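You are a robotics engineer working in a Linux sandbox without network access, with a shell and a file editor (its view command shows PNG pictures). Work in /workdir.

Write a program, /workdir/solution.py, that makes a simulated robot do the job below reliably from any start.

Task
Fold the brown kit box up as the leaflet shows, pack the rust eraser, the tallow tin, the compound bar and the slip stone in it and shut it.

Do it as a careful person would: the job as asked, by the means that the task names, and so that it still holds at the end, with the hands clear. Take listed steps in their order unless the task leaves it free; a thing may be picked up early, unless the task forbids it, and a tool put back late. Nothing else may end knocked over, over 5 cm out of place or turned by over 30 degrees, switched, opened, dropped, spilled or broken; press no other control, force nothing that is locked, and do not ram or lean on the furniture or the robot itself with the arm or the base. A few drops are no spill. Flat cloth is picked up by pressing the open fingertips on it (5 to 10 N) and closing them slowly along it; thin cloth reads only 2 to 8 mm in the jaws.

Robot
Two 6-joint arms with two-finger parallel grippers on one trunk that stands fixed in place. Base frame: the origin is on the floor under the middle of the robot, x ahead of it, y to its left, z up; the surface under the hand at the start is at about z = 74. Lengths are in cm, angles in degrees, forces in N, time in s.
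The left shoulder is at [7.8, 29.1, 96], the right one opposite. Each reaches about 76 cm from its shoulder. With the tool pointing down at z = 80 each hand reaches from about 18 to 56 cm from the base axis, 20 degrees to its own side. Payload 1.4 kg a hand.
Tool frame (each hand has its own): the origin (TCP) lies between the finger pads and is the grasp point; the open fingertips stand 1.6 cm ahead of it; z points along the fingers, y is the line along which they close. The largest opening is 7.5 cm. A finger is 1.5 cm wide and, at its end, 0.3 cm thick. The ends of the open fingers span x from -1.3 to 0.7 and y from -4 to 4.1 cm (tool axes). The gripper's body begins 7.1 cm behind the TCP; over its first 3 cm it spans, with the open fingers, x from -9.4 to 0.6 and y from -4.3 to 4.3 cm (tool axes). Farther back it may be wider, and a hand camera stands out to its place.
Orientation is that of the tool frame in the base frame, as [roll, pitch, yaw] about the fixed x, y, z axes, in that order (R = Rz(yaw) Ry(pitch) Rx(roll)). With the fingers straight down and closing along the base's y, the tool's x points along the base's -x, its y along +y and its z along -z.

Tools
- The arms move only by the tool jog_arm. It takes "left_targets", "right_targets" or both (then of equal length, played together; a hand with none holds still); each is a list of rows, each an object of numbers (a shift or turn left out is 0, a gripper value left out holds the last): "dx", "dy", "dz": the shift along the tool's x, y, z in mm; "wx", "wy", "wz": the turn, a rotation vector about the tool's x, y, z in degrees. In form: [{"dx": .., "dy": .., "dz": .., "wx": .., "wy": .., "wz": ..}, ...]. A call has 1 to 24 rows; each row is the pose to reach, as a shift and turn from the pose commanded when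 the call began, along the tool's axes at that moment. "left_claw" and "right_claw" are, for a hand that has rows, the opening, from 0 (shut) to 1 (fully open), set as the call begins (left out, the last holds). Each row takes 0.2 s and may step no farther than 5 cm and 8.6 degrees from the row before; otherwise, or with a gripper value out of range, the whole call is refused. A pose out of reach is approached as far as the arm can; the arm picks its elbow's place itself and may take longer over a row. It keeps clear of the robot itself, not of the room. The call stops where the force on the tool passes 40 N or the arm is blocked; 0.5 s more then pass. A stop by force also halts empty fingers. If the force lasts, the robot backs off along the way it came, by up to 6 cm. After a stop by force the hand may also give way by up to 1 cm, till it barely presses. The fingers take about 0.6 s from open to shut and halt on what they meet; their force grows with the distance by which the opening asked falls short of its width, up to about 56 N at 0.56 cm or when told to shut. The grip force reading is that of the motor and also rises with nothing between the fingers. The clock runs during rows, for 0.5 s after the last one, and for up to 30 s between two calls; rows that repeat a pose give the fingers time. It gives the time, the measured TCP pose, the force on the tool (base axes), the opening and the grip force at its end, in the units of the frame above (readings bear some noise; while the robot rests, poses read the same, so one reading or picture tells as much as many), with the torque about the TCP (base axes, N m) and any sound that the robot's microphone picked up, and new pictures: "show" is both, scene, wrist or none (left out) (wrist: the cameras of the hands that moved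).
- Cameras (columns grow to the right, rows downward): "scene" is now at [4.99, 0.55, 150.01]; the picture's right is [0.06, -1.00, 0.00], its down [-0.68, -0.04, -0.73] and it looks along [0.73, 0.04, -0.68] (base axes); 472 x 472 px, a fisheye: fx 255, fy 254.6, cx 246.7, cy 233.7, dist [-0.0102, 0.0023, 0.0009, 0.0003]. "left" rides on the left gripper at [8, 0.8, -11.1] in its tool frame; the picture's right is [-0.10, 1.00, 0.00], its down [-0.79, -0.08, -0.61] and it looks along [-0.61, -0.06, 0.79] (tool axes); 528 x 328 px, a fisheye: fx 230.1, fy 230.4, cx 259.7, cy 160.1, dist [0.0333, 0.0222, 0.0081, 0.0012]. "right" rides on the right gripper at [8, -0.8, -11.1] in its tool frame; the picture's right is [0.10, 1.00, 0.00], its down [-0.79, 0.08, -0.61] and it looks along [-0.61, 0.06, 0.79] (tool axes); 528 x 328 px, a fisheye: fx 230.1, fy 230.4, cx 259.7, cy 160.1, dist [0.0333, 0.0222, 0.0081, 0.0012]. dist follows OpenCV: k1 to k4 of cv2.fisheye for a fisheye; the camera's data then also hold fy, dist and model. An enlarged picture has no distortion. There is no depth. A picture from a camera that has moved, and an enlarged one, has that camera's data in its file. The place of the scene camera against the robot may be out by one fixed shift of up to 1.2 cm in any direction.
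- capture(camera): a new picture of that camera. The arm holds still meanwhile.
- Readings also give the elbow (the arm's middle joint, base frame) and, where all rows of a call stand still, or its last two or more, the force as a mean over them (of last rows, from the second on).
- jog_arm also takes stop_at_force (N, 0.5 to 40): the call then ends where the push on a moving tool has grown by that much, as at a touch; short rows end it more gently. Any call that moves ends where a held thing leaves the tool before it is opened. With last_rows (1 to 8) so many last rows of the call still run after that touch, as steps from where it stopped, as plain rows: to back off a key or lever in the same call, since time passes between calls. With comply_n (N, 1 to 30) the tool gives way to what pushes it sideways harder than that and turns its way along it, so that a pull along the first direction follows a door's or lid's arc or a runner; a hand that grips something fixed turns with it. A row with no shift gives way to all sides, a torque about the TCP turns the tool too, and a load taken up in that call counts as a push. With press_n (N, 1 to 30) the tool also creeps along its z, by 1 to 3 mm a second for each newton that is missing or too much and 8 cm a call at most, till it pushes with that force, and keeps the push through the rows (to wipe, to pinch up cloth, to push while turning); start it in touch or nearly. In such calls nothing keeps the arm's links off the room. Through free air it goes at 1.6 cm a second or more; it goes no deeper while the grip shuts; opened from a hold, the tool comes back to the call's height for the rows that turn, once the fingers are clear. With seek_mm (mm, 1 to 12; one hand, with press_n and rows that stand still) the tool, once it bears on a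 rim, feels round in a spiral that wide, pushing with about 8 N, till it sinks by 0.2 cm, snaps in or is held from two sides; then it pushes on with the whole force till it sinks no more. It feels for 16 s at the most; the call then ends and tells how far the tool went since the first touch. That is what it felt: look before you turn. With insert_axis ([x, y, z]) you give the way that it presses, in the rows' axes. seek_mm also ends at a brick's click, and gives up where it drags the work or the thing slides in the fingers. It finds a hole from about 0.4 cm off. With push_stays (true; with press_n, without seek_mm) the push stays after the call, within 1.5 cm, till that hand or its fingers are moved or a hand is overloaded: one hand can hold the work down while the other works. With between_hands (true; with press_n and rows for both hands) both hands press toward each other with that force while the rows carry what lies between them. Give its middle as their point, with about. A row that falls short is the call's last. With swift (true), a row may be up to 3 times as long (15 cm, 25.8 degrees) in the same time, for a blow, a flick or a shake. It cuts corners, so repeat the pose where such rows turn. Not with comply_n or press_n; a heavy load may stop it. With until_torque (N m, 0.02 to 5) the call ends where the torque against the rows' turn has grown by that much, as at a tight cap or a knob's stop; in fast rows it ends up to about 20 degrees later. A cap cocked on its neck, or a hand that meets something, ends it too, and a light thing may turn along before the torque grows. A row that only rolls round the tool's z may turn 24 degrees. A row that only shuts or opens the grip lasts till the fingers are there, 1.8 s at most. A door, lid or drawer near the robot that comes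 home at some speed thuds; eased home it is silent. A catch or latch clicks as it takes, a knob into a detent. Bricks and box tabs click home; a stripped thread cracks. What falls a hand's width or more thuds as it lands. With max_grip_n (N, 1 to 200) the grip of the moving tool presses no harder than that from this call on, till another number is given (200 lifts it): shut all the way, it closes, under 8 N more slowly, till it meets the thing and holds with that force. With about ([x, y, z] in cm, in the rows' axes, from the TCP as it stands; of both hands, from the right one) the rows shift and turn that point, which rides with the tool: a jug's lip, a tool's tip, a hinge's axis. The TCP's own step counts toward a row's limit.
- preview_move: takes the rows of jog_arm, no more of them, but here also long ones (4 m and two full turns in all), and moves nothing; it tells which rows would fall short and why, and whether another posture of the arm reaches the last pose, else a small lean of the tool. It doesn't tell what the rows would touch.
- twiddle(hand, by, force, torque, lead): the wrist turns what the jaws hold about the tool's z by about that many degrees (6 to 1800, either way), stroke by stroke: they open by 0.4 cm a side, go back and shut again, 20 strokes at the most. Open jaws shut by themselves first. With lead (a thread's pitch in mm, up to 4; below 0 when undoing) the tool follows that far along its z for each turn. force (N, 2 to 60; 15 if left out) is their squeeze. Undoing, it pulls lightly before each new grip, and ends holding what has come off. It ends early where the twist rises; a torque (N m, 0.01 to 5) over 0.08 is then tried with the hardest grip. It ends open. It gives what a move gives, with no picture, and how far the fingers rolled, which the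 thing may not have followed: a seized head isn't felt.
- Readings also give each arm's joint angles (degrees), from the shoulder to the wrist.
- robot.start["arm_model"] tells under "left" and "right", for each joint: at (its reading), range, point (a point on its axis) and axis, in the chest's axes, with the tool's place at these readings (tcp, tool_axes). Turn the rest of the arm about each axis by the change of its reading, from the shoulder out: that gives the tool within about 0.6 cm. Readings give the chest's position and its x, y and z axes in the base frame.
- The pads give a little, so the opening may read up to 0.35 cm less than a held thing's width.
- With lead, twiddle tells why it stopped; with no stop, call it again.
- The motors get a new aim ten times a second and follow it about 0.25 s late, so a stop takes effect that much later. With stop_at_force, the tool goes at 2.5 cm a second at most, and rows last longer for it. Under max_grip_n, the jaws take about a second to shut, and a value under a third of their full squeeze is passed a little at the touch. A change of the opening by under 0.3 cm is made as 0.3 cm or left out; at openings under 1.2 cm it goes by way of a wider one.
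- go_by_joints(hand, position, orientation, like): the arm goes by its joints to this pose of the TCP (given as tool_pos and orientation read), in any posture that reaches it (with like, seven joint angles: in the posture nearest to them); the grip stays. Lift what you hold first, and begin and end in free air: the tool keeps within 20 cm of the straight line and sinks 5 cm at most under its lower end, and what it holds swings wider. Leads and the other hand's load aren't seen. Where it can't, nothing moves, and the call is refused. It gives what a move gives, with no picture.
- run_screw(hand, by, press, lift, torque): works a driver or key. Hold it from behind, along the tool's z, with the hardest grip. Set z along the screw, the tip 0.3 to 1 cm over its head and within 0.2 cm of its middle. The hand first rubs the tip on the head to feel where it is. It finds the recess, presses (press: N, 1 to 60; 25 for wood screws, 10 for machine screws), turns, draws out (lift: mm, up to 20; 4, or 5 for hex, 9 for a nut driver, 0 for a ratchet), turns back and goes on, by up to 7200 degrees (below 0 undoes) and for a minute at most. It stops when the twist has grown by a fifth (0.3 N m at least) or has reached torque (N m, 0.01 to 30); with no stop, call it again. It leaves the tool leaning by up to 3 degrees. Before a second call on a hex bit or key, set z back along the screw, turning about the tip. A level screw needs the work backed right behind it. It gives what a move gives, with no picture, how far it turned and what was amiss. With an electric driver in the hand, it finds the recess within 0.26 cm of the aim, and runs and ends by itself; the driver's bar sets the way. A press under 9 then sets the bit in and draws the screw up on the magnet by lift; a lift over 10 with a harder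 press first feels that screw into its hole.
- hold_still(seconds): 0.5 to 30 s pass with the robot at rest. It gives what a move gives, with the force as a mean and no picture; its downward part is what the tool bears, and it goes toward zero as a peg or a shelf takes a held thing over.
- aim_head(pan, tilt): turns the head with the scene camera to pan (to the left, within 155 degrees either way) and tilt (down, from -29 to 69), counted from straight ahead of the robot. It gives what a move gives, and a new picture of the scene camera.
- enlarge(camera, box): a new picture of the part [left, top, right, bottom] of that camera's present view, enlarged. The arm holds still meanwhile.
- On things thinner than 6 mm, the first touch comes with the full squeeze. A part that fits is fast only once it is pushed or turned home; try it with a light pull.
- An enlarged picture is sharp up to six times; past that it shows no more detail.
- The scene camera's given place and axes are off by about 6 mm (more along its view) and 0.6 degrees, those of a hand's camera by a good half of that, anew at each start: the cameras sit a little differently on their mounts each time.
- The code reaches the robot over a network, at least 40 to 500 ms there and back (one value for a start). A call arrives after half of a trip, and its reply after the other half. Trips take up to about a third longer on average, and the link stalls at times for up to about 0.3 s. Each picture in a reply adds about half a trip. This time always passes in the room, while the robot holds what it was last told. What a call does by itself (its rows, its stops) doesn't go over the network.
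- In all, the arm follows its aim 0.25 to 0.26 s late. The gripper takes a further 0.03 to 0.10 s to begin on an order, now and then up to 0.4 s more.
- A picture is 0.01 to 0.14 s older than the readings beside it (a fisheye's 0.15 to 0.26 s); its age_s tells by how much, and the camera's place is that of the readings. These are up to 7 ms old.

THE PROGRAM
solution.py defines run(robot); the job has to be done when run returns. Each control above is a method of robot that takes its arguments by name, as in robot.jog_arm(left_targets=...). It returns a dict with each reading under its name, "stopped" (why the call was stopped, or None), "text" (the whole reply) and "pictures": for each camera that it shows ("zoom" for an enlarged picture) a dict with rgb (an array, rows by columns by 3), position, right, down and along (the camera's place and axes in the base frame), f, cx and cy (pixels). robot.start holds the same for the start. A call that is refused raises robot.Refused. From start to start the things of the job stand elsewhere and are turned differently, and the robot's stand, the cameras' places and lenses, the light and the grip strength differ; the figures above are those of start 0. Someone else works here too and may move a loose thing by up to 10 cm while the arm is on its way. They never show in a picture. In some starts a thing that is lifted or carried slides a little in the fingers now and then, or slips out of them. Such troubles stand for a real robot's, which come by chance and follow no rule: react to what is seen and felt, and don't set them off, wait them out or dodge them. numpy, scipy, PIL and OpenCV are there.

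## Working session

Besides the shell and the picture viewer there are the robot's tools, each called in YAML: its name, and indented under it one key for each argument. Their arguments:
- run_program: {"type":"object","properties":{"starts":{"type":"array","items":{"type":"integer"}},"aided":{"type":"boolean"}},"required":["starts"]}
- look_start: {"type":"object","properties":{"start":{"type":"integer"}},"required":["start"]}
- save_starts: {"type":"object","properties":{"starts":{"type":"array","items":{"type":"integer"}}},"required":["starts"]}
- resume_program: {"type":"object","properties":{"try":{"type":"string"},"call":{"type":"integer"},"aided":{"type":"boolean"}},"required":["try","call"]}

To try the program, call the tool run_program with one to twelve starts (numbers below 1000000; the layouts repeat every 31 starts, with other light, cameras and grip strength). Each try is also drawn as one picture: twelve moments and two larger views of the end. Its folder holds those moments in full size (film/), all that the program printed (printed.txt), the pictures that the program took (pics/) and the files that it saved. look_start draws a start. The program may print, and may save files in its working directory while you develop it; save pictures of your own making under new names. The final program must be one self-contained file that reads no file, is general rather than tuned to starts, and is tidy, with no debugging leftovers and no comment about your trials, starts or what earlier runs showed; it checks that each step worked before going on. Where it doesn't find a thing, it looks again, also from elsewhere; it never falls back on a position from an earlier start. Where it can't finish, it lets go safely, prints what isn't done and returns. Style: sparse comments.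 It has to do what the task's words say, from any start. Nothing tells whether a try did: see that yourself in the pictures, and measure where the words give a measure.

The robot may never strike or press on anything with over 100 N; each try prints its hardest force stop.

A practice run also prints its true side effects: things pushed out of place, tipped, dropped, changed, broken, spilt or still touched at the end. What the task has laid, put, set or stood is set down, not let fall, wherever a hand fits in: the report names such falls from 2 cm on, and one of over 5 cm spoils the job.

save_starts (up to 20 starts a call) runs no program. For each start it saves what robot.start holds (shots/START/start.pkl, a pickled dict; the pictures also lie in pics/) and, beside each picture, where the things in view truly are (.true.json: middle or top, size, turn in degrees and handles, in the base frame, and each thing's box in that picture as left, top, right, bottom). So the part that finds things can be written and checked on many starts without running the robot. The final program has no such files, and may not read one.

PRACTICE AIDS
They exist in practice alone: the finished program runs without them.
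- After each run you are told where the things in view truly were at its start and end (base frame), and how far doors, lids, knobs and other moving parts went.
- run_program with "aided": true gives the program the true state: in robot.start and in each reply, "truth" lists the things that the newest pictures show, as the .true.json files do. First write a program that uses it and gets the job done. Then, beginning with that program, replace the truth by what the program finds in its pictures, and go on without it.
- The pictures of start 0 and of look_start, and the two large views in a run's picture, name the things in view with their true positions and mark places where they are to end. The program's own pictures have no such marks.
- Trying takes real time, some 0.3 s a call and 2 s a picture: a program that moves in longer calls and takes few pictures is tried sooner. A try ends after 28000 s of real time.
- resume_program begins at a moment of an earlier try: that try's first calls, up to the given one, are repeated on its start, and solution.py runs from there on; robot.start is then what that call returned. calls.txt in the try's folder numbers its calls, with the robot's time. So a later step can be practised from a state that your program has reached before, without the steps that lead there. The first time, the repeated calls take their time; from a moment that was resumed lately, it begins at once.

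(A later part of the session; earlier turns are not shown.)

```bash
cd /workdir && cat src/h_job.py src/dev.py
```

```text
class Job(Folder):
    """The leaflet's steps in their order, each checked in a picture."""

    def prepare(self):
        self.first_look()
        self.find_things(self.things)
        print('edge', self.edge, 'leaflet', self.leaflet, 'box', self.box.middle, self.box.yaw, [t.place[:2] for t in self.things])  #D
        for _ in range(3):
            before = self.box
            good = self.calibrate_arms()
            print('calibration', good)  #D
            self.look()
            if min(good) >= 3 and norm(self.box.middle - before.middle) < 0.7:
                break
        else:
            raise Failed('the hand cameras do not make out the blank')
        self.y = -6 * self.box.lid
        self.make_room(self.things, (min(41, self.leaflet - 20), self.y), (self.near(), self.y))
        self.look()
        self.mark('ready')  #D

    def near(self):
        return min(max(41, self.edge + 12.5), self.leaflet - 17)

    def station(self, low, high):
        """Has the box square before the robot, between these distances."""
        x, y, _ = self.box.middle
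        if not low - 0.6 < x < high + 0.6 or abs(y - self.y) > 3 or abs(self.box.yaw) > 5:
            self.shift(np.clip(x, low, high), self.y, (0, 20) if self.angles.get('front', 0) > 5 else (-11, 18), 0.8)

    def clear_of_edge(self, rim, farthest):
        """A distance at which the near rim lies either well on the table or well over its edge."""
        if self.edge + rim + 3.2 < farthest:
            return min(max(41, self.edge + rim + 3.2), self.leaflet - 17)
        return min(41, self.edge + rim - 1.7)

    def achieve(self, name, rest, low, high, fold):
        """Folds a crease, which should then rest at rest, till it is seen between low and high."""
        for attempt in range(4):
            fold(attempt)
            self.angles[name] = rest
            self.look(name)
            if low <= self.angles[name] <= high:
                return
        raise Failed('the %s does not stay folded' % (name if isinstance(name, str) else name[0]))

    def broken(self, name):
        """Tells whether a crease is seen to have taken a first set."""
        self.angles[name] = 13
        self.look(name, span=13)
        return self.angles[name] > 5

    def far_side(self, attempt):
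        if attempt % 2 == 0:
            x = self.clear_of_edge(SIDE + WALL, 42.2)
            for _ in range(3):
                self.station(x, x)
                self.break_far_side()
                if self.broken(('side', 1)):
                    break
        self.station(min(38, self.leaflet - 19), min(42, self.leaflet - 19))
        self.fold_side(1)

    def near_side(self, attempt):
        if attempt % 2 == 0:
            for _ in range(3):
                self.station(self.near(), self.near() + 2)
                self.break_near_side()
                if self.broken(('side', -1)):
                    break
        self.station(self.near(), self.near() + 2)
        self.fold_side(-1)

    def sides(self):
        self.achieve(('side', 1), 85, 72, 100, self.far_side)
        self.mark('far')  #D
        self.achieve(('side', -1), 85, 72, 100, self.near_side)
        self.mark('sides')  #D

    def ears(self):
        def ear(_):
            if s > 0:
                self.station(min(38, self.leaflet - 19), min(44, self.leaflet - 19))
            else:
                self.station(max(39, self.edge + 11.5), 52)
            self.fold_ear(s, e)

        for s, e in ((-1, -1), (1, -1), (1, 1), (-1, 1)):
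            self.achieve(('ear', s, e), 90, 72, 115, ear)
        self.mark('ears')  #D

    def front_wall(self):
        x = max(min(41, self.leaflet - 17), self.edge + 8)
        for _ in range(3):
            self.station(x - 1, x + 2)
            self.break_front()
            if self.broken('front'):
                break
        self.mark('prefront')  #D
        for _ in range(4):
            self.station(x - 1, x + 2)
            self.fold_front()
            self.look('front', guesses=[dict(zip(('front', 'top', 'inner'), a)) for a in ((90, 83, 97), (45, 45, 55), (25, 0, 0))])
            if self.angles['front'] > 78:
                self.angles.update({name: 90 for name in self.angles if name[0] == 'side' or name[::2] == ('ear', -1)}, front=90)
                self.mark('front')  #D
                return
        raise Failed('the front wall does not lock')

    def lid_creases(self):
        """Breaks the creases of the wings and the flap while the lid lies flat, then folds the back wall."""
        near, x = max(39, self.edge + 12.2), min(max(41, self.edge + 6), 43.5, self.leaflet - 17.5)
        for name, low, high, crease in ((('wing', -1), near, 52, lambda: self.break_wing(-1)),
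                                        (('wing', 1), x - 1, x + 1, lambda: self.break_wing(1)),
                                        ('flap', x - 1, x + 1, self.break_flap)):
            for _ in range(3):
                self.station(low, high)
                crease()
                if self.broken(name):
                    break
        x = min(max(self.clear_of_edge(WING + 4.66, 43.3), self.edge + 6.5), 43.5)
        self.station(x - 0.2, x + 0.2)
        self.mark('creased')  #D
        self.achieve('back', 27, 15, 60, lambda _: self.fold_back())
        self.mark('back')  #D

    def lid_parts(self):
        for s in (1, -1):
            self.achieve(('wing', s), 96, 84, 125, lambda _: self.fold_wing(s))
        self.achieve('flap', 61, 50, 100, lambda attempt: self.fold_flap(117 + 6 * attempt))
        self.mark('flap')  #D
        self.angles['lid'] = 12
        self.achieve('back', 43, 33, 90, lambda _: self.raise_lid())
        self.mark('raised')  #D

    def packed(self, thing):
        u, v, _ = self.box.local(thing.place)
        return abs(u) < 8 and abs(v) < 7

    def pack(self):
        """The things go into the tray's four quarters, each on the side of the hand that brings it."""
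        slots = dict(zip(self.things, ((-3.9, 2.7), (3.9, -2.5), (3.9, 3.3), (-3.9, -3.3))))
        for _ in range(8):
            self.find_things(self.things)
            self.where()  #D
            left = [t for t in self.things if not self.packed(t)]
            if not left:
                self.mark('packed')  #D
                return
            for thing in left:
                self.look()
                self.make_room([thing])
                self.carry(thing, lambda arm: (self.box(*slots[thing], CARD), self.box.yaw))
        raise Failed('the %s is not in the box' % left[0].name)

    def shut(self):
        for _ in range(3):
            self.look()
            self.shut_lid()
            self.look('lid', guesses=[dict(back=90, lid=90, flap=90), dict(back=60, lid=45, flap=60)])
            if self.angles['back'] + self.angles['lid'] > 170:
                return
        raise Failed('the lid does not stay shut')

    def let_go(self):
        """Puts back what a hand carries, takes all push off and brings the hands clear."""
        if self.load:
            arm, thing = self.load
            self.put(arm, thing, thing.place, thing.yaw)
        for arm in self.arms:
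            self.move({arm: [(arm.tip(), arm.R)] * 3}, claw=0.6, max_grip_n=200)
        self.park()


def run(robot):
    job = Job(robot)
    steps = [('getting ready', job.prepare), ('the side walls', job.sides), ('the ears', job.ears),
             ('the front wall', job.front_wall), ('the back wall', job.lid_creases), ('the wings and the flap', job.lid_parts),
             ('packing', job.pack), ('shutting the lid', job.shut)]
    steps = steps[FIRST:]  #D
    for i, (_, step) in enumerate(steps):
        try:
            step()
        except (Failed, robot.Refused) as trouble:
            print('Stopped: %s. Not done: %s.' % (trouble, ', '.join(name for name, _ in steps[i:])))
            try:
                job.let_go()
            except (Failed, robot.Refused) as trouble:
                print('The hands may not be clear: %s.' % trouble)
            return
    print('The box is folded, packed and shut.')

# ---- development only ----
import pickle,builtins,os,base64,zlib
np.set_printoptions(precision=1,suppress=True,linewidth=200)
RES=None
def print(*a):
    if os.environ.get('DRY'): return builtins.print(*a)
    with open('log.txt','a') as f: builtins.print(*a,file=f)
TN={'front wall':'front','wall top':'top','inner wall':'inner','back wall':'back','lid':'lid','lid flap':'flap'}
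nm=lambda k:k if isinstance(k,str) else k[0]+''.join('+' if x>0 else '-' for x in k[1:])
class Dev(Job):
    def __init__(s,robot):
        s.n=0; s.truth={}; s.seen=[]; s.shown={}
        if RES:
            s.__dict__.update(pickle.loads(zlib.decompress(base64.b64decode(RES)))); s.robot=robot
            for t,n in zip(s.things,make_things()): t.looks=n.looks
        else: super().__init__(robot)
        s.note(robot.start)
    def note(s,r):
        if r.get('truth'):
            s.seen=[t['name'].replace('brown kit box ','') for t in r['truth']]
            s.truth.update(zip(s.seen,r['truth']))
    def call(s,name,**k):
        s.n+=1; r=super().call(name,**k); s.note(r)
        extra=[l[:150] for l in r['text'].split('\n') if l and not l.startswith(('t:','left_','right_','chest','head','stops so far','stopped in','heard')) and 'joints allow' not in l]
        if r.get('heard'): print('  SOUND',s.n,r.get('heard'))
        if name=='jog_arm' and (extra or r['stopped']): print('  [%d]'%s.n,(r['stopped'] or '')[:90],*extra)
        return r
    def mark(s,tag):
        print('MARK',tag,s.n)
        d={k:v for k,v in s.__dict__.items() if k not in ('robot','view','scene','reply','cells','before')}
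        d['reply']={k:v for k,v in s.reply.items() if k!='pictures'}
        sc=View.__new__(View); sc.origin,sc.axes,sc.light=s.scene.origin,s.scene.axes,np.zeros(s.scene.light.shape,'uint8'); sc.camera={k:v for k,v in s.scene.camera.items() if k!='rgb'}
        d['scene']=sc; d['cells']=s.cells
        class P(pickle.Pickler):
            def reducer_override(p,o):
                if isinstance(o,type) and o.__name__ in ('Arm','Chain','Box','Thing','View'): return eval,("CLASSES['%s']"%o.__name__,)
                return NotImplemented
        with open('mark_%s_%d.pkl'%(tag,s.n),'wb') as f: P(f).dump(d)
    def st(s,a,tag,pt=TIP):
        B=s.box; print('[%d] %s %s at'%(s.n,tag,a.name[0]),B.local(a.tip(pt)),'off',B.R.T@(a.tip(pt)-a.aim[0]-a.aim[1]@pt),'F',B.R.T@a.force(pt),'w',a.width)
    def true_angles(s):
        out={}; m=s.box.lid
        for n in s.seen:
            t=s.truth[n]
            if 'now' not in t: continue
            w=n.split(); sg=(-1 if w[0]=='left' else 1)*m
            out[TN[n] if n in TN else ('side',sg) if w[1]=='side' else ('wing',sg) if w[1]=='lid' else ('ear',sg,-1 if w[1]=='front' else 1)]=t['now']
        if 'lid' in s.seen and 'back' not in out and not s.truth['brown kit box']['tilt']: out['back']=s.wall()
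        return out
    def ang(s,tag,cam=None):
        if cam=='zoom': s.zoom(s.box_points())
        elif cam: s.call('capture',camera=cam)
        b=s.truth.get('brown kit box')
        if not b: return
        now={k:v for k,v in s.true_angles().items() if abs(v-s.shown.get(k,0))>(0.6 if k in ("top","inner") else 1.9)}; s.shown.update(now)
        print('[%d] %s:'%(s.n,tag),', '.join('%s %d'%(nm(n),round(v)) for n,v in now.items()),'|',*b['centre'][:2],int(b['yaw']),'tilt %d'%b['tilt'] if b['tilt'] else '')
    def wall(s):
        l=s.truth['lid']; b=s.truth['brown kit box']; _,v,z=Box(lying(*b['centre'][:2],wrap(b['yaw'],180),s.box.lid)).local(vec(*l['centre'])); a=np.radians(l['now'])
        return np.degrees(np.arctan2(z-0.15,v-END)-np.arctan2(8.15*np.sin(a),WALL+8.15*np.cos(a)))
    def where(s):
        b=s.truth.get('brown kit box')
        if not b: return
        B=Box(lying(*b['centre'][:2],wrap(b['yaw'],180),s.box.lid))
        print('    ',*['%s %s %d%s'%(t.name.split()[1],B.local(vec(*s.truth[t.name]['centre'])),wrap(s.truth[t.name]['yaw']-B.yaw,180),' tilt %d'%s.truth[t.name]['tilt'] if s.truth[t.name].get('tilt') else '') for t in s.things if t.name in s.truth])
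    def wl(s):
        if 'lid' in s.seen: print('    wall %.0f lid %.0f'%(s.wall(),s.truth['lid']['now']))
    def look(s,*a,**k):
        try: super().look(*a,**k)
        finally:
            B=s.box; s.ang('look (%.1f %.1f %.0f) q=%.2f %s'%(*B.middle[:2],B.yaw,s.count,' '.join('%s=%d'%(nm(n),s.angles.get(n,0)) for n in a)))
            if s.truth: pickle.dump(dict(pic=s.view.camera,fix=s.fix,pose=B.pose,angles=dict(s.angles),before=s.before,true=s.true_angles(),shown=dict(s.shown),box=s.truth['brown kit box']),open('look_%03d.pkl'%s.n,'wb'))
builtins.CLASSES={c.__name__:c for c in (Arm,Chain,Box,Thing,View)}

Job=Dev
FIRST=0
```

```bash
cd /workdir && cat src/c_see.py src/d_things.py
```

```text
class View:
    """A picture and its camera; fix takes the camera from its given pose to its true one."""

    def __init__(self, picture, fix=(NONE, np.eye(3))):
        self.camera, self.rgb = picture, np.asarray(picture['rgb'])
        axes = Rot.from_matrix(np.array([picture[k] for k in ('right', 'down', 'along')]).T).as_matrix()
        self.origin, self.axes = compose(fix, (vec(*picture['position']), axes))
        log = np.log(cv2.GaussianBlur(self.rgb.astype(np.float32), (0, 0), 0.8) + 4)
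        self.light = log[..., 1]
        self.hue = np.dstack([log[..., 0] - log[..., 1], log[..., 1] - log[..., 2]])
        # The colour cast is taken from the table, the only green that fills much of a picture.
        green = (self.hue[..., 1] - self.hue[..., 0] > 0.12) & (np.abs(self.hue - (-0.03, 0.14)) < 0.12).all(-1)
        green &= self.light > 4.1
        hue, light = (np.median(a[green], 0) for a in (self.hue, self.light)) if green.sum() > 300 else ((-0.05, 0.13), 4.8)
        self.hue, self.light = (self.hue - hue).astype(np.float32), self.light - light
        self.card = np.clip(self.hue @ np.float32([2.9, 1.9]), 0, 1) * (self.light > -1.1)
        self.table = (norm(self.hue) < 0.08) & (self.light > -1.1)

    def project(self, points):
        c = self.camera
        x, y, z = np.moveaxis((points - self.origin) @ self.axes, -1, 0)
        r = np.maximum(np.hypot(x, y), 1e-9)
        t = np.minimum(np.arctan2(r, z), 1.4)
        if c.get('model') == 'fisheye':
            t = t * (1 + sum(k * t ** (2 * i + 2) for i, k in enumerate(c['dist'])))
        else:
            t = np.tan(t)
        return np.stack([c['f'] * x * t / r + c['cx'], c.get('fy', c['f']) * y * t / r + c['cy']], -1)

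    def shows(self, pixels, margin=4):
        return ((pixels > margin) & (pixels < np.array(self.light.shape[::-1]) - 1 - margin)).all(-1)


def sample(image, pixels):
    flat = np.float32(pixels if pixels.ndim == 3 else pixels[None])
    out = cv2.remap(image.astype(np.float32), flat[..., 0], flat[..., 1], cv2.INTER_LINEAR)
    return out if pixels.ndim == 3 else out[0]


def grid(x0, x1, y0, y1, pitch, z=TABLE):
    x, y = np.meshgrid(np.arange(x0, x1, pitch), np.arange(y0, y1, pitch), indexing='ij')
    return np.dstack([x, y, np.full_like(x, z, float)])


def silhouette(view, points, faces):
    mask = np.zeros(view.light.shape, np.uint8)
    for side in (-1, 1):
        fill(mask, view.project(points + side * CARD / 2 * faces))
    return cv2.morphologyEx(mask, cv2.MORPH_CLOSE, np.ones((5, 5)))


def image_normals(view, points, ways):
    normal = (view.project(points + 0.05 * ways) - view.project(points))[:, ::-1] * (1, -1)
    return normal / np.maximum(norm(normal), 1e-9)[:, None]


def match(view, pose, angles, reach):
    """Where the box's rim is seen against the table: (points in the box's frame, pixels, normals)."""
    points, ways, faces = outline(pose, angles)
    mask, faces = silhouette(view, points, faces), faces * CARD / 2
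    at, normal = view.project(points), image_normals(view, points, ways)
    thick = ((view.project(points + faces) - at) * normal).sum(1)
    gap = (np.abs(thick) + 2.5)[:, None] * normal
    side = sample(mask, at - gap) - sample(mask, at + gap)
    points, normal = points + faces * np.sign(thick * side)[:, None], normal * np.sign(side)[:, None]
    at, steps = view.project(points), np.arange(-reach - 3, reach + 3.1, 0.5)
    line = at[:, None] + normal[:, None] * steps[:, None]
    card, table = sample(view.card, line), sample(view.table, line)
    crossing = (card[:, 6:-7] > 0.5) & (card[:, 7:-6] <= 0.5) & (card[:, 1:-12] > 0.7) & (table[:, 12:-1] > 0.5)
    rows, i = np.arange(len(at)), np.where(crossing, np.abs(steps[6:-7]), 1e3).argmin(1)
    a, b = card[rows, i + 6], card[rows, i + 7]
    found = at + normal * (steps[i + 6] + 0.5 * (a - 0.5) / np.maximum(a - b, 1e-6))[:, None]
    seen = crossing[rows, i] & (np.abs(side) > 0.9) & view.shows(at)
    return (points[seen] - pose[0]) @ pose[1], found[seen], normal[seen]


def align(view, pose, angles, freedom, reaches):
    """Fits the box's pose, as loose as freedom (shift, turn) says; also tells how many rim points then agree."""
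    x = np.zeros(6)

    def moved(x):
        return pose[0] + (x * freedom)[:3], spin((x * freedom)[3:]) @ pose[1]

    def misses(x):
        t, R = moved(x)
        return np.r_[((view.project(points @ R.T + t) - pixels) * normals).sum(1), x]

    for reach in reaches:
        points, pixels, normals = match(view, moved(x), angles, reach)
        x = least_squares(misses, x, loss='soft_l1', f_scale=max(0.5, reach / 6), max_nfev=12).x
    return moved(x), int((np.abs(misses(x)[:-6]) < 0.4 * reaches[-1]).sum())


def search(view, angles):
    """Rough poses of the box, the likeliest first."""
    pixels = view.project(grid(-25, 115, -85, 85, 1))
    brown = (sample(view.card, pixels) > 0.75).astype(np.float32)
    evidence = brown - sample(view.table, pixels)
    found = []
    for yaw in range(0, 360, 4):
        points = outline((vec(40, 40, 0), turn(UP, yaw)), angles)[0]
        shape = fill(np.zeros((81, 81), np.uint8), points[:, 1::-1] + points[:, 2:] * (0, 0.55))
        shape = 2 * np.float32(shape) - cv2.dilate(shape, np.ones((7, 7)))
        _, score, _, (j, i) = cv2.minMaxLoc(cv2.matchTemplate(evidence, shape, cv2.TM_CCORR))
        found.append((score, lying(i + 15, j - 45, wrap(yaw, 180), 1 if abs(wrap(yaw)) < 90 else -1)))
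    return [pose for _, pose in sorted(found, key=lambda f: -f[0])[:6]]


class Gauge:
    """Measures the creases' angles in a view, by the box's silhouette and the dark flutes along its cut rims."""

    def __init__(self, view, pose):
        self.view = view
        self.scale = scale = norm(view.project(pose[0] + (0, 1, 0)) - view.project(pose[0]))
        self.card = np.where(binary_fill_holes(view.card > 0.5) & ~view.table, np.maximum(view.card, view.card < 0.5), view.card)
        self.brown = (2 * self.card - 1) / scale ** 2
        dots = np.sqrt(np.maximum(cv2.cornerMinEigenVal(view.light, 3), 0))
        dots = cv2.GaussianBlur(dots, (0, 0), 0.13 * scale)
        inside = dots[view.card > 0.8]
        floor, peak = np.percentile(inside, (70, 99)) if inside.size else (0, 1)
        self.rims = np.clip((dots - floor) / max(peak - floor, floor), 0, 1) / scale / 255

    def likeness(self, pose, angles):
        points, _, faces = outline(pose, angles)
        pixels, lines = np.int32(self.view.project(points) * 16), np.zeros(self.brown.shape, np.uint8)
        cv2.polylines(lines, [pixels[part] for part in PARTS.values()], True, 255, 1, cv2.LINE_AA, 4)
        return float((self.brown * silhouette(self.view, points, faces) + self.rims * lines).sum())

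    def scan(self, pose, angles, name, span, step, most):
        now = angles.get(name, 0)
        tries = np.unique(np.clip(now + np.arange(-span, span + 1, step), 0, min(most, 125 if name[0] in ('ear', 'wing') else 100)))
        angles[name] = max(tries, key=lambda a: self.likeness(pose, {**angles, name: a}) - 0.01 * abs(a - now))

    def slide(self, pose, angles, step):
        """Moves the box to where it fits better."""
        best = self.likeness(pose, angles)
        for _ in range(12):
            tries = [(pose[0] + (x, y, 0), turn(UP, 4 * yaw) @ pose[1]) for x, y, yaw in step * np.r_[np.eye(3), -np.eye(3)]]
            score, better = max(((self.likeness(p, angles), p) for p in tries), key=lambda t: t[0])
            if score <= best:
                break
            best, pose = score, better
        return pose

    def fit(self, pose, angles, names, widest, moved):
        """The box's pose, its angles with the named ones measured, and their likeness."""
        start, angles = angles, dict(angles)
        for step, span, pitch in ((1 if moved else 0.01, 120, 5), (0.3, 20, 2.5), (0, 4, 1)):
            pose = self.slide(pose, angles, step) if step else align(self.view, pose, angles, vec(1, 1, 0, 0, 0, 2), (5, 3, 2))[0]
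            for name in names:
                self.scan(pose, angles, name, span, pitch, start.get(name, 0) + widest)
        pose = align(self.view, pose, angles, vec(1, 1, 0, 0, 0, 2), (4, 2))[0]
        return pose, angles, self.likeness(pose, angles)

    def agreement(self, pose, angles):
        """The share of the silhouette that is card, less the share of a band round it that is."""
        mask = silhouette(self.view, *outline(pose, angles)[::2]) > 0
        gap = cv2.distanceTransform(np.uint8(~mask), cv2.DIST_L2, 3) / self.scale
        card = self.card > 0.5
        return card[mask].mean() - card[(gap > 0.3) & (gap < 1.5)].mean() if mask.any() else 0


def fingertips(views, hand):
    """The open fingers' ends, as points of the tool and as pixels."""
    light, found = np.percentile([np.exp(v.light) for v in views], 80, axis=0), []
    for s in (-1, 1):
        point = vec(0.5, 3.77 * s, 1.6)
        at, back = (views[0].project(hand[0] + hand[1] @ p) for p in (point, point - (0, -0.5 * s, 2)))
        ahead = unit(at - back)
        pixels = at + grid(-20, 16, -18, 18, 0.25)[..., :2] @ np.array([ahead, (-ahead[1], ahead[0])])
        patch = sample(light, pixels)
        dark = patch < (np.percentile(patch, 3) + np.median(patch[-20:])) / 2
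        labels = cv2.connectedComponents(np.uint8(dark))[1]
        if dark[0].any():
            finger = labels == np.bincount(labels[0][dark[0]]).argmax()
            end = np.flatnonzero(finger.any(1))[-1]
            if 8 < end < len(patch) - 8:
                found.append((point, pixels[end][finger[end - 8:end + 1].any(0)].mean(0)))
    return found


def calibrate(arm, shots, blank):
    """Finds the arm's errors and its camera's from shots (joints, reading, picture) of the flat blank."""
    views = [View(picture) for _, _, picture in shots]
    tips, hand = fingertips(views, shots[0][1]), shots[0][1]
    sights = []
    for (q, reading, _), view in zip(shots, views):
        guess = compose(compose(reading, invert(compose(arm.true.fk(q)[:2], arm.mount))), blank)
        starts = [compose((reading[0] - spin(w) @ reading[0], spin(w)), guess) for w in 4 * np.r_[[NONE], np.eye(3), -np.eye(3)]]
        pose, count = max((align(view, s, {}, np.full(6, 8), (20, 12, 6, 3, 1.5)) for s in starts), key=lambda f: f[1])
        if count > 60:
            sights.append((q, compose(compose(blank, invert(pose)), reading)))
    scale = np.repeat([0.8, 2.5, 1.0, 0.8, 0.4, 0.3], 3)
    lens = hand[1].T @ (views[0].origin - hand[0])

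    def model(x):
        x = x * scale
        return arm.told.bent(x), (lens + x[12:15] - spin(x[15:]) @ lens, spin(x[15:]))

    def misses(x):
        chain, mount = model(x)
        out = [x]
        for q, (p, R) in sights:
            c, Rc = compose(chain.fk(q)[:2], mount)
            out += [(c + Rc @ TIP - p - R @ TIP) / 0.12, rotvec(Rc @ R.T) / 0.3]
        t, R = compose(hand, invert(mount))
        return np.concatenate(out + [(views[0].project(t + R @ point) - pixel) / 0.6 for point, pixel in tips])

    fit = least_squares(misses, np.zeros(18), loss='soft_l1', max_nfev=15)
    good = np.abs(fit.fun[18:18 + 6 * len(sights)]).reshape(-1, 6).max(1, initial=0) < 3.5
    if good.sum() >= 3:
        arm.true, arm.mount = model(fit.x)
    return good.sum()


class Thing:
    """One of the things to pack: a block with a white band round its middle, or the round tin."""

    def __init__(self, name, size, *looks):
        """looks: for each way that it may show, the range of its colour and the share of it that has to be seen."""
        self.name, self.size, self.looks, self.round = name, vec(*size), looks, size[0] == size[1]
        self.place, self.yaw = None, 0

    def pattern(self, yaw, slant, pitch):
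        """Its coloured part and its band (the tin's surroundings) as seen from above, its foot displaced by slant."""
        n = int(6.5 / pitch)
        image = np.zeros((8 * n + 4,) * 2, np.uint8)
        length, width = self.size[:2] / 2
        if self.round:
            circle = np.array([sincos(a) for a in range(0, 360, 15)]) * width
            parts = [(1.8 * circle, 2), (1.3 * circle, 0), (0.88 * circle, 1)]
        else:
            corners = np.array([(1, 1), (1, -1), (-1, -1), (-1, 1)]) * (length, width)
            parts = [(corners, 1), (corners * (0.47, 1), 2)]
        for depth in [0] if self.round else np.linspace(1, 0, 6):
            for corners, kind in parts:
                points = (corners @ turn(UP, yaw)[:2, :2].T + depth * slant) / pitch * 4 + 4 * n + 1.5
                cv2.fillConvexPoly(image, np.int32(points[:, ::-1] * 16), kind, shift=4)
        return [cv2.resize(np.float32(image == k), (2 * n + 1,) * 2, interpolation=cv2.INTER_AREA) for k in (1, 2)]

    def scan(self, view, low, high, x0, x1, y0, y1, pitch, yaws):
        """Its best fit in that part of the table: (share of it that is seen, place, yaw)."""
        n = int(6.5 / pitch)
        points = grid(x0 - n * pitch, x1 + (n + 1) * pitch, y0 - n * pitch, y1 + (n + 1) * pitch, pitch, TABLE + self.size[2])
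        pixels = view.project(points)
        colour = np.dstack([view.hue, view.light])
        own = sample(((colour > low) & (colour < high)).all(-1), pixels)
        white = (norm(view.hue - (0.1, -0.04)) < 0.085) & (view.light > -0.05)
        ground = (norm(view.hue) < 0.055) & (view.light < 0.3) | (norm(view.hue - (0.26, 0.19)) < 0.08)
        white, ground = sample(white, pixels), sample(ground, pixels)
        ray = view.origin - vec((x0 + x1) / 2, (y0 + y1) / 2, TABLE)
        best = -1, None, 0
        for yaw in yaws[:1] if self.round else yaws:
            ends, band = self.pattern(yaw, np.clip(ray[:2] / ray[2] * self.size[2], -3, 3), pitch)
            score = cv2.matchTemplate(own - np.maximum(ground + white / 2 - own, 0), ends, cv2.TM_CCORR) / ends.sum()
            if self.round:
                score -= cv2.matchTemplate(own, band, cv2.TM_CCORR) / band.sum()
            else:
                middle = cv2.matchTemplate(white - ground - own / 2, band, cv2.TM_CCORR) / band.sum()
                score = (score + middle + np.minimum(score, middle)) / 3
            _, top, _, (j, i) = cv2.minMaxLoc(score)
            if top > best[0]:
                best = top, points[i + n, j + n] * (1, 1, 0) + TABLE * UP, yaw
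        return best

    def find(self, *sights):
        """Looks for it in each (view, (x0, x1, y0, y1)); tells whether it is there."""
        for low, high, needed in self.looks:
            fits = []
            for view, region in sights:
                _, (x, y, _), yaw = self.scan(view, low, high, *region, 0.4, range(0, 180, 15))
                fits.append(self.scan(view, low, high, x - 1.2, x + 1.2, y - 1.2, y + 1.2, 0.1, np.arange(yaw - 21, yaw + 22, 3)))
            score, place, yaw = max(fits, key=lambda fit: fit[0])
            self.score = score  #D
            if score > needed:
                self.place, self.yaw = place, yaw
                return True
        return False


def make_things():
    return [Thing('rust eraser', (6.4, 4, 2), ((-0.05, -0.4, -1.5), (0.16, -0.07, 0.2), 0.35)),
            Thing('tallow tin', (5.2, 5.2, 2), ((-3, -3, -3), (-0.15, -0.35, 3), 0.35), ((0.04, -0.16, -0.3), (0.2, 0, 1), 0.75)),
            Thing('compound bar', (6.6, 3, 2), ((-3, 0.08, -3), (-0.14, 3, 3), 0.35)),
            Thing('slip stone', (7, 2.6, 1.8), ((0.37, 0.1, -3), (3, 3, 3), 0.35))]
```

```bash
cd /workdir && cat src/e_hands.py src/f_carry.py; cat tools/sum.sh tools/lg.sh tools/mk.py
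```

```text
class Hands(Body):
    """Simple things that a hand does."""

    def __init__(self, robot):
        super().__init__(robot)
        self.box, self.angles = Box(lying(45, 0, 0)), {}

    def box_points(self):
        return outline(self.box.pose, self.angles)[0]

    def go(self, arm, p, R, pt=TIP, claw=None, over=10):
        """Up, across and down to p."""
        here, z = arm.aim[0] + arm.aim[1] @ pt, TABLE + over
        self.move({arm: [(np.maximum(here, (-99, -99, z)), arm.aim[1]), (np.maximum(p, (-99, -99, z)), R), (p, R)]},
                  pt=pt, claw=claw, step=4.5)

    def touch(self, arm, p, R, force=4, pt=TIP, claw=0, over=9):
        """Sets the fingertip down on p, and tells where it came to rest."""
        low = 0.75 * abs(R[2, 0]) * UP
        self.go(arm, p + low + 2 * UP, R, pt, claw, over)
        self.move({arm: [(p + low + 0.3 * UP, R), (p + low, R, -force * UP)]}, step=0.45, pt=pt)
        return arm.tip(pt)

    def hold(self, arm, p, R, force, over=9):
        self.touch(arm, p, R, over=over)
        self.move({arm: [(arm.tip(), R, force)]})

    def leave(self, arm, up=10, aside=NONE, pt=TIP):
        p, R = arm.tip(pt), arm.aim[1]
        self.move({arm: [(p, R, arm.aim[2] * 0.2), (p + UP, R), (p + up * UP + aside, R)]}, pt=pt)

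    def headroom(self, start, end):
        """How high over the table a hand has to pass the box on a straight way."""
        points, way = self.box_points() - start * (1, 1, 0), (end - start)[:2]
        along = np.clip(points[:, :2] @ way / max(way @ way, 1e-9), 0, 1)
        return points[norm(points[:, :2] - along[:, None] * way) < 9, 2].max(initial=TABLE + WALL) - TABLE + 3.5

    def park(self, *arms, wide=False):
        ways = {}
        for arm in arms or self.arms:
            s, here, end = arm.side, arm.aim[0] + arm.aim[1] @ TIP, vec(30, 37 * arm.side, TABLE + 24)
            ways[arm], z = [(end, frame(-UP, vec(-1, 0, 0)))], TABLE + max(self.headroom(here, end), 16)
            if here[2] < z - 1:
                ways[arm].insert(0, (vec(*here[:2], z), arm.aim[1]))
            if wide:
                ways[arm].append((vec(14, 53 * s, TABLE + 24), frame(vec(0, 0.3 * s, -1), vec(-0.4, -s, 0))))
        ways = {arm: w for arm, w in ways.items() if norm(w[-1][0] - arm.tip()) > 3}
        if ways:
            self.move(ways, step=4.8)

    def wait(self, seconds):
        self.call('hold_still', seconds=seconds)

    def wrist_view(self, arm):
        picture = self.call('capture', camera=arm.name)['pictures'][arm.name]
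        return View(picture, compose(compose((arm.p, arm.R), arm.mount), invert(arm.reading)))


class Eyes(Hands):
    """What is known of the table, the box and the things."""

    def __init__(self, robot):
        super().__init__(robot)
        self.things, self.fix = make_things(), (NONE, np.eye(3))

    def zoom(self, points):
        pixels = self.scene.project(points)
        low, high = pixels.min(0), pixels.max(0)
        half = min(max((high - low).max() / 2 + 14, 40), 230)
        middle = np.clip((low + high) / 2, half, np.array(self.scene.light.shape[::-1]) - half)
        box = np.r_[middle - half, middle + half].astype(int).tolist()
        return View(self.call('enlarge', camera='scene', box=box)['pictures']['zoom'], self.fix)

    def overview(self):
        self.park(wide=True)
        return self.zoom(np.array([(x, y, TABLE) for x in (25, 70) for y in (-42, 42)]))

    def first_look(self):
        """Finds the blank, and sets the scene camera right by it."""
        self.park(wide=True)
        picture = self.call('aim_head', pan=0, tilt=58)['pictures']['scene']
        self.scene = View(picture)
        self.box = Box(self.seek(self.overview()))
        view = self.zoom(self.box_points())
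        pose, _ = align(view, self.box.pose, {}, vec(3, 3, 1.2, 0.5, 0.5, 4), (10, 5, 3, 1.5))
        self.box = Box(lying(*pose[0][:2], heading(pose[1]), self.box.lid))
        self.fix = compose(self.box.pose, invert(pose))
        self.scene = View(picture, self.fix)
        self.front, self.back = self.arms[::-self.box.lid]
        self.map_table()

    def seek(self, view):
        pose, count = max((align(view, p, self.angles, vec(5, 5, 0, 0, 0, 8), (8, 5, 3, 1.5))
                           for p in search(view, self.angles)), key=lambda f: f[1])
        if count < 30:
            raise Failed('the box is not found')
        return pose

    def footprint(self, pose):
        """The cells of the map that the box covers in this pose."""
        return fill(np.zeros(self.cells.shape[:2], np.uint8), 2 * (outline(pose, self.angles)[0] - self.cells[0, 0])[:, 1::-1])

    def map_table(self):
        """The table's free top, its front edge, and how far from the robot the leaflet stands."""
        self.cells = grid(10, 100, -75, 75, 0.5)
        x, y = self.cells[:, 0, 0], self.cells[0, :, 1]
        green = sample(self.scene.table & (self.scene.light > -0.45), self.scene.project(self.cells)) > 0.5
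        green = cv2.morphologyEx(np.uint8(green), cv2.MORPH_OPEN, np.ones((3, 3)))
        self.edge = np.percentile(x[green.argmax(0)][green.any(0) & (y > -40) & (y < 55)], 30)
        free = green | cv2.dilate(self.footprint(self.box.pose), np.ones((5, 5)))
        free[x < self.edge] = 0
        filled = cv2.morphologyEx(free, cv2.MORPH_CLOSE, cv2.getStructuringElement(cv2.MORPH_ELLIPSE, (21, 21)))
        self.free = np.where(np.abs(y) < 54, filled, free)
        self.leaflet = x[((filled[:, np.abs(y) < 26] == 0).sum(1) > 6) & (x > self.edge + 25)].min(initial=100)

    def calibrate_arms(self):
        """The hands' cameras look at the flat blank from several postures."""
        x, y, _ = self.box(0, 7, 0)
        B = Box(lying(min(np.clip(x, 37, 46), self.leaflet - 18), np.clip(y, -8, 8), 0))
        shots = {arm: [] for arm in self.arms}
        self.park()
        for posture, side, out, u, v, z in ((B.square, 5, 10, 0, 16, 14), (B.square, 12, 25, 7, 19, 10),
                                            (B.square, 42, 5, 0, 13, 8), (B.square, 0, -5, -5, 13, 8),
                                            (B.lean, 10, 3, -3, 20, 11), (B.lean, 32, -3, 6, 10, 8),
                                            (B.lean, 32, 10, -8, 10, 8)):
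            self.move({arm: [(B(u, arm.side * v, z), posture(arm, side, out))] * 4 for arm in self.arms},
                      claw=1, step=4.5, show='wrist')
            for arm in self.arms:
                shots[arm].append((arm.q, arm.reading, self.reply['pictures'][arm.name]))
        good = [calibrate(arm, shots[arm], self.box.pose) for arm in self.arms]
        for arm in self.arms:
            arm.read(self.reply)
            arm.settle()
        return good

    def look(self, *names, guesses=({},), span=120):
        """Finds the box anew, with the hands out of the way, and measures the named creases."""
        self.park()
        names += ('back',) * (self.angles.get('back', 0) > 0 and 'back' not in names)
        for attempt in range(4):
            last = self.box.pose
            view = self.zoom(self.box_points())
            gauge = Gauge(view, last)
            fits = [gauge.fit(last, {**self.angles, **guess}, names, span, moved) for guess in guesses for moved in (False, True)]
            pose, angles, _ = max(fits, key=lambda f: f[2])
            self.box, agreement = Box(pose), gauge.agreement(pose, angles)
            self.view, self.count, self.before = view, agreement, (last, dict(self.angles), names, guesses, span)  #D
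            if agreement > 0.75 and norm(pose[0] - last[0]) < 3 or attempt == 3 and agreement > 0.55:
                self.angles = angles
                return
            if agreement <= 0.75 and attempt < 3:
                self.park(wide=True)
                if attempt == 1:
                    self.box = Box(self.seek(self.overview()))
        raise Failed('the box is not found as it should be')


class Carrier(Eyes):
    """Moves the things, and the box as a whole."""

    load = None

    def find_things(self, things):
        self.park(wide=True)
        for bands in (((-64, 0), (0, 58)), ((-64, -25), (-25, 20), (20, 58))):
            regions = [(max(self.edge, 15), 82, *band) for band in bands]
            sights = [(self.zoom(np.array([(x, y, TABLE) for x in r[:2] for y in r[2:]])), r) for r in regions]
            things = [t for t in things if not t.find(*sights)]
            if not things:
                return
        raise Failed('the %s is not found' % things[0].name)

    def arm_for(self, thing):
        return self.left if thing.place[1] > 0 else self.right

    def grasp_for(self, arm, thing):
        """The most upright grasp that the arm reaches: (tool axes, width, tilt)."""
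        out = thing.place - arm.true.points[0]
        radial = np.degrees(np.arctan2(out[1], out[0]))
        choices = [(tilt + 3 * abs(roll) + 1.5 * abs(skew) + across, tilt, roll, skew, across)
                   for tilt in (0, 15, 30, 45, 60) for roll in (0, -12, 12) for skew in (0, -12, 12, -24, 24)
                   for across in ((0, 90) if thing.size[0] < JAW - 0.8 and not skew else (0,))]
        for _, tilt, roll, skew, across in sorted(choices):
            yaw = radial + skew + (0 if thing.round else wrap(thing.yaw + across - radial, 180))
            R = turn(UP, yaw) @ turn((1, 0, 0), roll) @ turn((0, 1, 0), -tilt) @ frame(-UP, vec(-1, 0, 0))
            if all(norm(arm.true.ik(thing.place + z * UP - R @ TIP, R, vec(0, 50, 60, 50, 90, 0), TIP, SPARE + 1)[1:]) < 1
                   for z in (0.5, 5)):
                return R, thing.size[0 if across else 1], max(tilt, 2 * abs(roll), across / 2)
        raise Failed('the %s is out of reach' % thing.name)

    def pick(self, thing):
        """Takes the thing and lifts it; tells the arm, or None if it was missed."""
        arm = self.arm_for(thing)
        self.park()
        for _ in range(3):
            R, width, _ = self.grasp_for(arm, thing)
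            last = thing.place
            self.go(arm, last + 5 * UP - 4 * R[:, 2], R, claw=1, over=self.headroom(arm.tip(), last))
            if not thing.find((self.wrist_view(arm), np.repeat(last[:2], 2) + (-13, 13, -13, 13))):
                return None
            if norm(thing.place - last) < 2.5:
                break
        R, width, _ = self.grasp_for(arm, thing)
        on_card = cv2.dilate(self.footprint(self.box.pose), np.ones((5, 5)))[self.cell(thing.place)]
        p = thing.place + (0.35 + CARD * on_card + 0.75 * abs(R[2, 0]) + (width / 2 + 1.2) * abs(R[2, 1])) * UP
        claw = min(1, (width + 3) / JAW)
        self.move({arm: [(p + 3.5 * UP, R)] * 2}, claw=claw, step=1.5)
        miss = p + 3.5 * UP - arm.tip()
        self.move({arm: [(p + miss * (0.6, 0.6, 0), R)] * 2}, step=0.7)
        self.move({arm: [(arm.aim[0] + R @ TIP, R)] * 7}, claw=0, max_grip_n=GRIP)
        thing.held = compose(invert((arm.p, arm.R)), (thing.place, turn(UP, thing.yaw)))
        self.move({arm: [(p + 3 * UP, R)]}, step=1)
        if arm.width > 1.2:
            self.load = arm, thing
            return arm
        self.move({arm: [(p + 3 * UP, R)] * 2 + [(p + 8 * UP, R)]}, claw=1)
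        return None

    def put(self, arm, thing, place, yaw):
        """Sets the held thing down, its long side (or the jaws' normal) along yaw; tells whether it got there."""
        pt, grip = thing.held[0], arm.aim[1]
        axis = np.cross(grip[:, 1], UP) if thing.round else grip @ thing.held[1][:, 0]
        swing = wrap(yaw - np.degrees(np.arctan2(axis[1], axis[0])), 180)
        R = min((turn(UP, swing + k) @ grip for k in (0, 180)), key=lambda R: R[0, 0])
        for _ in range(3):
            if arm.width > 1.2:
                self.go(arm, place + 8 * UP, R, pt, over=self.headroom(arm.tip(), place))
            if arm.width > 1.2 and self.move({arm: [(place + 2.5 * UP, R)] * 2}, pt=pt, step=1.5):
                aim = place + np.clip(place - arm.tip(pt), -1, 1) * (0.7, 0.7, 0)
                self.move({arm: [(aim + 0.2 * UP, R), (aim, R, -4 * UP)]}, pt=pt, step=0.4)
            here, held = arm.tip(pt), arm.width > 1.2
            if not held or here[2] < place[2] + 2.3:
                break
        else:
            raise Failed('the %s could not be set down' % thing.name)
        self.move({arm: [(here, R)] * 4 + [(here + 7.5 * held * UP, R)]}, pt=pt, step=1.5,
                  claw=min(1, (arm.width + 1.2) / JAW), max_grip_n=200)
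        self.load = None
        if held:
            thing.place, thing.yaw = here * (1, 1, 0) + TABLE * UP, yaw
        return held

    def carry(self, thing, target):
        """Brings the thing to target(arm), which gives (place, yaw), or else finds it again; tells which."""
        arm = self.pick(thing)
        if arm and self.put(arm, thing, *target(arm)):
            return True
        self.look()
        self.find_things([thing])
        return False

    def cell(self, p):
        return tuple(np.clip(np.round((p - self.cells[0, 0])[:2] * 2).astype(int), 0, np.array(self.cells.shape[:2]) - 1))

    def make_room(self, things, *stations):
        """Sets aside what lies on the box or in its way to these places (x, y), and what is hard to reach."""
        B = self.box
        swept = self.footprint(B.pose)
        for x, y in stations:
            for k in np.linspace(0, 1, 6):
                swept |= self.footprint(lying(*(B.middle[:2] + k * (vec(x, y) - B.middle[:2])), B.yaw * (1 - k), B.lid))
            B = Box(lying(x, y, 0, B.lid))
        room, margin = (cv2.distanceTransform(m, cv2.DIST_L2, 5) / 2 for m in (1 - swept, self.free))

        def spot(arm):
            tilt = self.grasp_for(arm, thing)[2]
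            out = (self.cells - arm.true.points[0])[..., :2]
            apart = np.min([norm(self.cells - t.place) for t in self.things if t is not thing], 0)
            cost = (3 * np.maximum(9.5 - room, 0) ** 2 + 30 * np.maximum(5.5 - margin, 0) ** 2
                    + 5 * np.maximum(10 - apart, 0) ** 2 + 5 * np.maximum(24 - self.cells[..., 0], 0) ** 2
                    + np.maximum(np.abs(norm(out) - 37 - tilt / 8) - 9 + tilt / 10, 0) ** 2
                    + 3 * np.maximum(arm.side * self.cells[..., 1] - 50, 0) ** 2 + 0.2 * norm(self.cells - thing.place))
            i = np.unravel_index(np.where(arm.side * self.cells[..., 1] > 5, cost, 1e9).argmin(), cost.shape)
            return self.cells[i], np.degrees(np.arctan2(out[i][1], out[i][0]))

        for _ in range(10):
            awkward = [t for t in things if room[self.cell(t.place)] < 6.5 or self.grasp_for(self.arm_for(t), t)[2] > 20]
            if not awkward:
                return
            thing = max(awkward, key=lambda t: room[self.cell(t.place)])
            if self.carry(thing, spot):
                things = [t for t in things if t is not thing]
        raise Failed('the %s could not be set aside' % thing.name)

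    def shift(self, x, y, spots, within=1.2):
        """Slides the box to (x, y), square to the robot, with a fingertip pressed on each of two spots (v)."""
        for _ in range(6):
            B = self.box
            way = vec(x, y) - B.middle[:2]
            if norm(way) < within and abs(B.yaw) < 2.5:
                return
            n = int(max(abs(B.yaw) / 8, norm(way) / 4)) + 1
            stages = [Box(lying(*(B.middle[:2] + way * k), B.yaw * (1 - k), B.lid)) for k in np.linspace(0, 1, n + 1)]
            tracks = {}
            for arm, v in zip((self.front, self.back), spots):
                options = [np.array([S(u, v + dv, CARD) for S in stages]) for u in np.arange(-6, 6.1, 1.5) for dv in (-2, 0, 2)]
                tracks[arm] = min(options, key=lambda t: 9 * max(self.edge + 3 - t[:, 0].min(), 0) + max(t[:, 0].max() - 52, 0)
                                  + 0.1 * norm(t[0] - B(0, v, 0)))
            R = {arm: stages[-1].lean(arm, 15, np.clip(t[:, 0].max() - 35, 0, 22)) for arm, t in tracks.items()}
            self.move({arm: [(t[0] + 12 * UP, R[arm]), (t[0] + 2 * UP, R[arm])] for arm, t in tracks.items()}, claw=0, step=4.5)
            self.move({arm: [(t[0] + 0.5 * UP, R[arm]), (t[0] + 0.2 * UP, R[arm], -6 * UP)] for arm, t in tracks.items()}, step=0.5)
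            for arm, t in tracks.items():
                t += arm.tip() - t[0]
            push = {arm: unit(t[-1] - t[0]) * 3 - 6 * UP for arm, t in tracks.items()}
            self.move({arm: [(p, R[arm], push[arm]) for p in t] for arm, t in tracks.items()}, step=1)
            for _ in range(3):
                short = {arm: (t[-1] - arm.tip()) * (1, 1, 0) for arm, t in tracks.items()}
                if max(map(norm, short.values())) < 0.4:
                    break
                push = {arm: push[arm] + 0.9 * short[arm] for arm in tracks}
                self.move({arm: [(t[-1], R[arm], push[arm])] * 2 for arm, t in tracks.items()}, step=0.5)
            self.move({arm: [(arm.tip(), R[arm], -3 * UP), (arm.tip() + UP, R[arm]), (arm.tip() + 10 * UP, R[arm])]
                       for arm in tracks})
            self.box = stages[-1]
            self.look()
        if norm(vec(x, y) - self.box.middle[:2]) > 3 or abs(self.box.yaw) > 8:
            raise Failed('the box could not be slid into place')
#!/bin/bash
# short summary of each start of the last (or RUN) try
N=${RUN:-$(ls /workdir/runs | sort | tail -1 | cut -c1-3)}
for R in /workdir/runs/${N}_*; do echo "== $(basename $R) $(grep -E '^(edge|calib)' $R/log.txt | sed -E 's/box.*//; s/np.int64//g; s/(\.[0-9])[0-9]+/\1/g' | tr '\n' ' ')"; grep MARK $R/log.txt | cut -c6- | tr '\n' ' '; echo; grep -E "^  \[|SOUND|Stopped|The " $R/log.txt | sed -E 's/, approached as far as the arm can//; s/the arm can.t take that pose from this posture; //; s/ hand out of reach//' | cut -c1-130 | head -${1:-8}; done
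#!/bin/bash
# lg.sh run_start from to [grep -v pattern]
awk -v a=${2:-0} -v b=${3:-9999} '{if (match($0,/\[[0-9]+\]/)) n=substr($0,RSTART+1,RLENGTH-2)+0; if (n>=a && n<=b) print}' /workdir/runs/$1/log.txt | sed -E 's/ +/ /g; s/\[ /[/g; s/ \]/]/g; s/array//g; s/, approached as far as the arm can//; s/the arm can.t take that pose from this posture; //; s/ w [0-9.]+$/&/; s/([0-9])\.([] ])/\1\2/g' | grep -E "${4:-.}" | cut -c1-150
#!/usr/bin/env python3
# mk.py files... [@run_start:mark]
import sys,glob,base64,zlib
src=''.join(open(f).read() for f in sorted(glob.glob('/workdir/src/[a-y]_*.py')))+open('/workdir/src/dev.py').read()
for a in sys.argv[1:]:
    if a[0]=='@':
        r,m=a[1:].split(':'); f=glob.glob('/workdir/runs/%s/mark_%s_*.pkl'%(r,m))[0]
        src+='\nFIRST=%d\n'%dict(ready=1,far=1,sides=2,ears=3,prefront=3,front=4,creased=4,back=5,flap=5,raised=6,packed=7)[m]
        src+='\nRES=%r\n'%base64.b64encode(zlib.compress(open(f,'rb').read())).decode(); print(f)
    else: src+=open(a).read()
open('/workdir/solution.py','w').write(src)
```

```bash
cd /workdir && tools/lg.sh 058_start1 28 260 'over|look|rolled|pinch|press|releas|SOUND|up' | head -70
```

```text
[28] look (43.3 -6.0 5) q=0.99 : | 43.0 -5.8 5 
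[37] look (42.2 -5.9 4) q=0.99 : | 41.9 -5.8 4 
[43] look (41.7 -6.1 2) q=0.99 : | 41.4 -5.9 2 
[56] look (42.0 -6.3 3) q=0.99 side+=8: lid 0, side- 1, wing+ 1, back 0 | 41.7 -6.1 3 
[77] over: side+ 138, ear+- -6, ear++ -6 | 41.7 -6.1 3 
[77] over r at [6.5 -3.9 3.4] off [-0 -0.4 0.3] F [-3.6 1.4 -7.9] w 7.49
[82] look (42.0 -6.3 3) q=0.99 side+=85: ear+- -1 | 41.7 -6.1 3 
[96] look (42.0 -6.6 5) q=0.99 side-=11: wing- 4, side- 13, back 0 | 41.7 -6.4 5 
[115] over: side- 140, ear-- -10, ear-+ -10 | 41.7 -6.4 5 
[115] over r at [-6.6 -3.8 3.3] off [-0.1 -0.3 0.3] F [4.4 1.9 -9.3] w 7.49
[120] look (42.0 -6.6 5) q=0.99 side-=82: ear-- -1, side- 83 | 41.7 -6.4 5 
[128] pinched: ear-- 167 | 41.9 -6.2 6 
[128] pinched r at [-9.3 -5.4 2.9] off [-0.2 -0.4 0.1] F [0.1 1.6 -3.4] w 1.19
[133] look (42.1 -6.4 6) q=0.99 ear--=94: ear-- 93, side- 84 | 41.9 -6.2 6 
[139] look (42.0 -6.2 3) q=0.99 : | 41.7 -6.0 3 
[148] look (41.9 -6.1 2) q=0.99 : | 41.7 -5.9 2 
[156] pinched: ear+- 163 | 41.5 -5.6 0 
[156] pinched r at [9.2 -5.7 3.1] off [0.1 -0.7 0.3] F [-0.2 1.3 -2.5] w 1.22
[161] look (41.7 -5.7 -0) q=0.99 ear+-=90: ear+- 90 | 41.5 -5.6 0 
[169] pinched: ear++ 164 | 41.5 -5.8 1 
[169] pinched l at [9.3 5.5 3.2] off [0.3 0.5 0.4] F [-0.6 -0.9 -2.6] w 1.19
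[174] look (41.8 -6.0 1) q=0.99 ear++=96: | 41.5 -5.8 1 
[182] pinched: ear-+ 165 | 42.0 -6.2 -1 
[182] pinched l at [-8.8 5.2 3] off [0.2 0.2 0.2] F [-0.8 -0.7 -1.8] w 1.22
[187] look (42.3 -6.4 -2) q=0.99 ear-+=93: side- 84 | 42.1 -6.2 -1 
[201] look (42.2 -6.3 -1) q=0.99 front=7: front 8, back 0 | 42.0 -6.2 -1 
[211] up: inner 4, top 4, front 88 | 41.9 -6.2 -1 
[211] up r at [-0.1 -8.3 10.1] off [-0.1 0.3 0.1] F [-0.2 2.3 0] w 7.49
[213] rolled: top 58, inner 21, front 92, ear-- 103, ear+- 102 | 41.9 -6.2 -1 
[213] rolled r at [-0.2 -4.1 6.5] off [-0.2 0.3 0.5] F [-0.2 1.2 -9] w 7.49
[215] rolled: top 44, inner 60, ear-- 98, ear+- 99 | 41.9 -6.2 -1 
[215] rolled r at [-0.1 -4.3 5] off [-0.1 0.6 1] F [0.3 -0 -12.2] w 7.49
[217] rolled: top 54, front 88, inner 91, ear-- 89, ear+- 89, side- 86, side+ 86 | 41.9 -6.2 -1 
[217] rolled r at [-0.1 -6 2.9] off [-0.1 0.4 0.4] F [-0.1 -3.1 -8.9] w 7.49
[224] pinched: inner 120, front 90, top 60, side- 88, side+ 88 | 41.9 -6.5 -1 
[224] pinch r at [-0.1 -8.8 2.6] off [0 0 0.2] F [-0.2 0 -11] w 0.83
[227] released: inner 71, top 34, front 52, side- 84, side+ 83 | 41.9 -6.5 -1 
[231] pressed: inner 80, top 36, front 58, ear-- 98, ear+- 100, side+ 85 | 41.9 -6.5 -1 
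[231] pressed r at [0 -7.8 6] off [-0 0.7 -0.4] F [-0 -0.9 -16.4] w 0.0
[233] pressed: inner 82, top 38, front 60, ear-- 102, ear+- 103, side- 90, side+ 90 | 41.9 -6.5 -1 
[233] pressed r at [-0.2 -7.2 5.4] off [-0.2 0.5 -0.6] F [-0.3 -0.7 -28.1] w 0.0
[237] look (42.2 -6.7 -1) q=0.97 front=48: top 34, inner 71, ear-- 93, front 52, ear+- 90, side- 84 | 41.9 -6.5 -1 
[243] up: side+ 83 | 41.9 -6.5 -1 
[243] up r at [-0.2 -7.9 7.7] off [-0.2 0.8 0.7] F [-0.6 1.5 -1] w 7.49
[245] rolled: front 29 | 41.9 -6.5 -1 
[245] rolled r at [-0.3 -6 4.8] off [-0.3 -1.6 -1.2] F [-0.8 3.2 -4.6] w 7.49
[247] rolled: front 40, top 32 | 41.9 -6.5 -1 
[247] rolled r at [-0.6 -6.4 2.4] off [-0.6 -1.4 -1.6] F [-0.8 0.8 -2.9] w 7.49
[249] rolled: | 41.9 -6.5 -1 
[249] rolled r at [-0.7 -8.9 1] off [-0.7 -2.5 -1.5] F [-0.4 0.2 -2.6] w 7.49
[256] pinched: top 7, front 87, inner -2 | 42.0 -6.5 -1 
[256] pinch r at [-0.4 -8.9 3.8] off [0.1 -0 0.2] F [-0.5 -0.1 -11.6] w 0.29
[259] released: inner 21, top 20, front 63 | 42.0 -6.5 -1 
```

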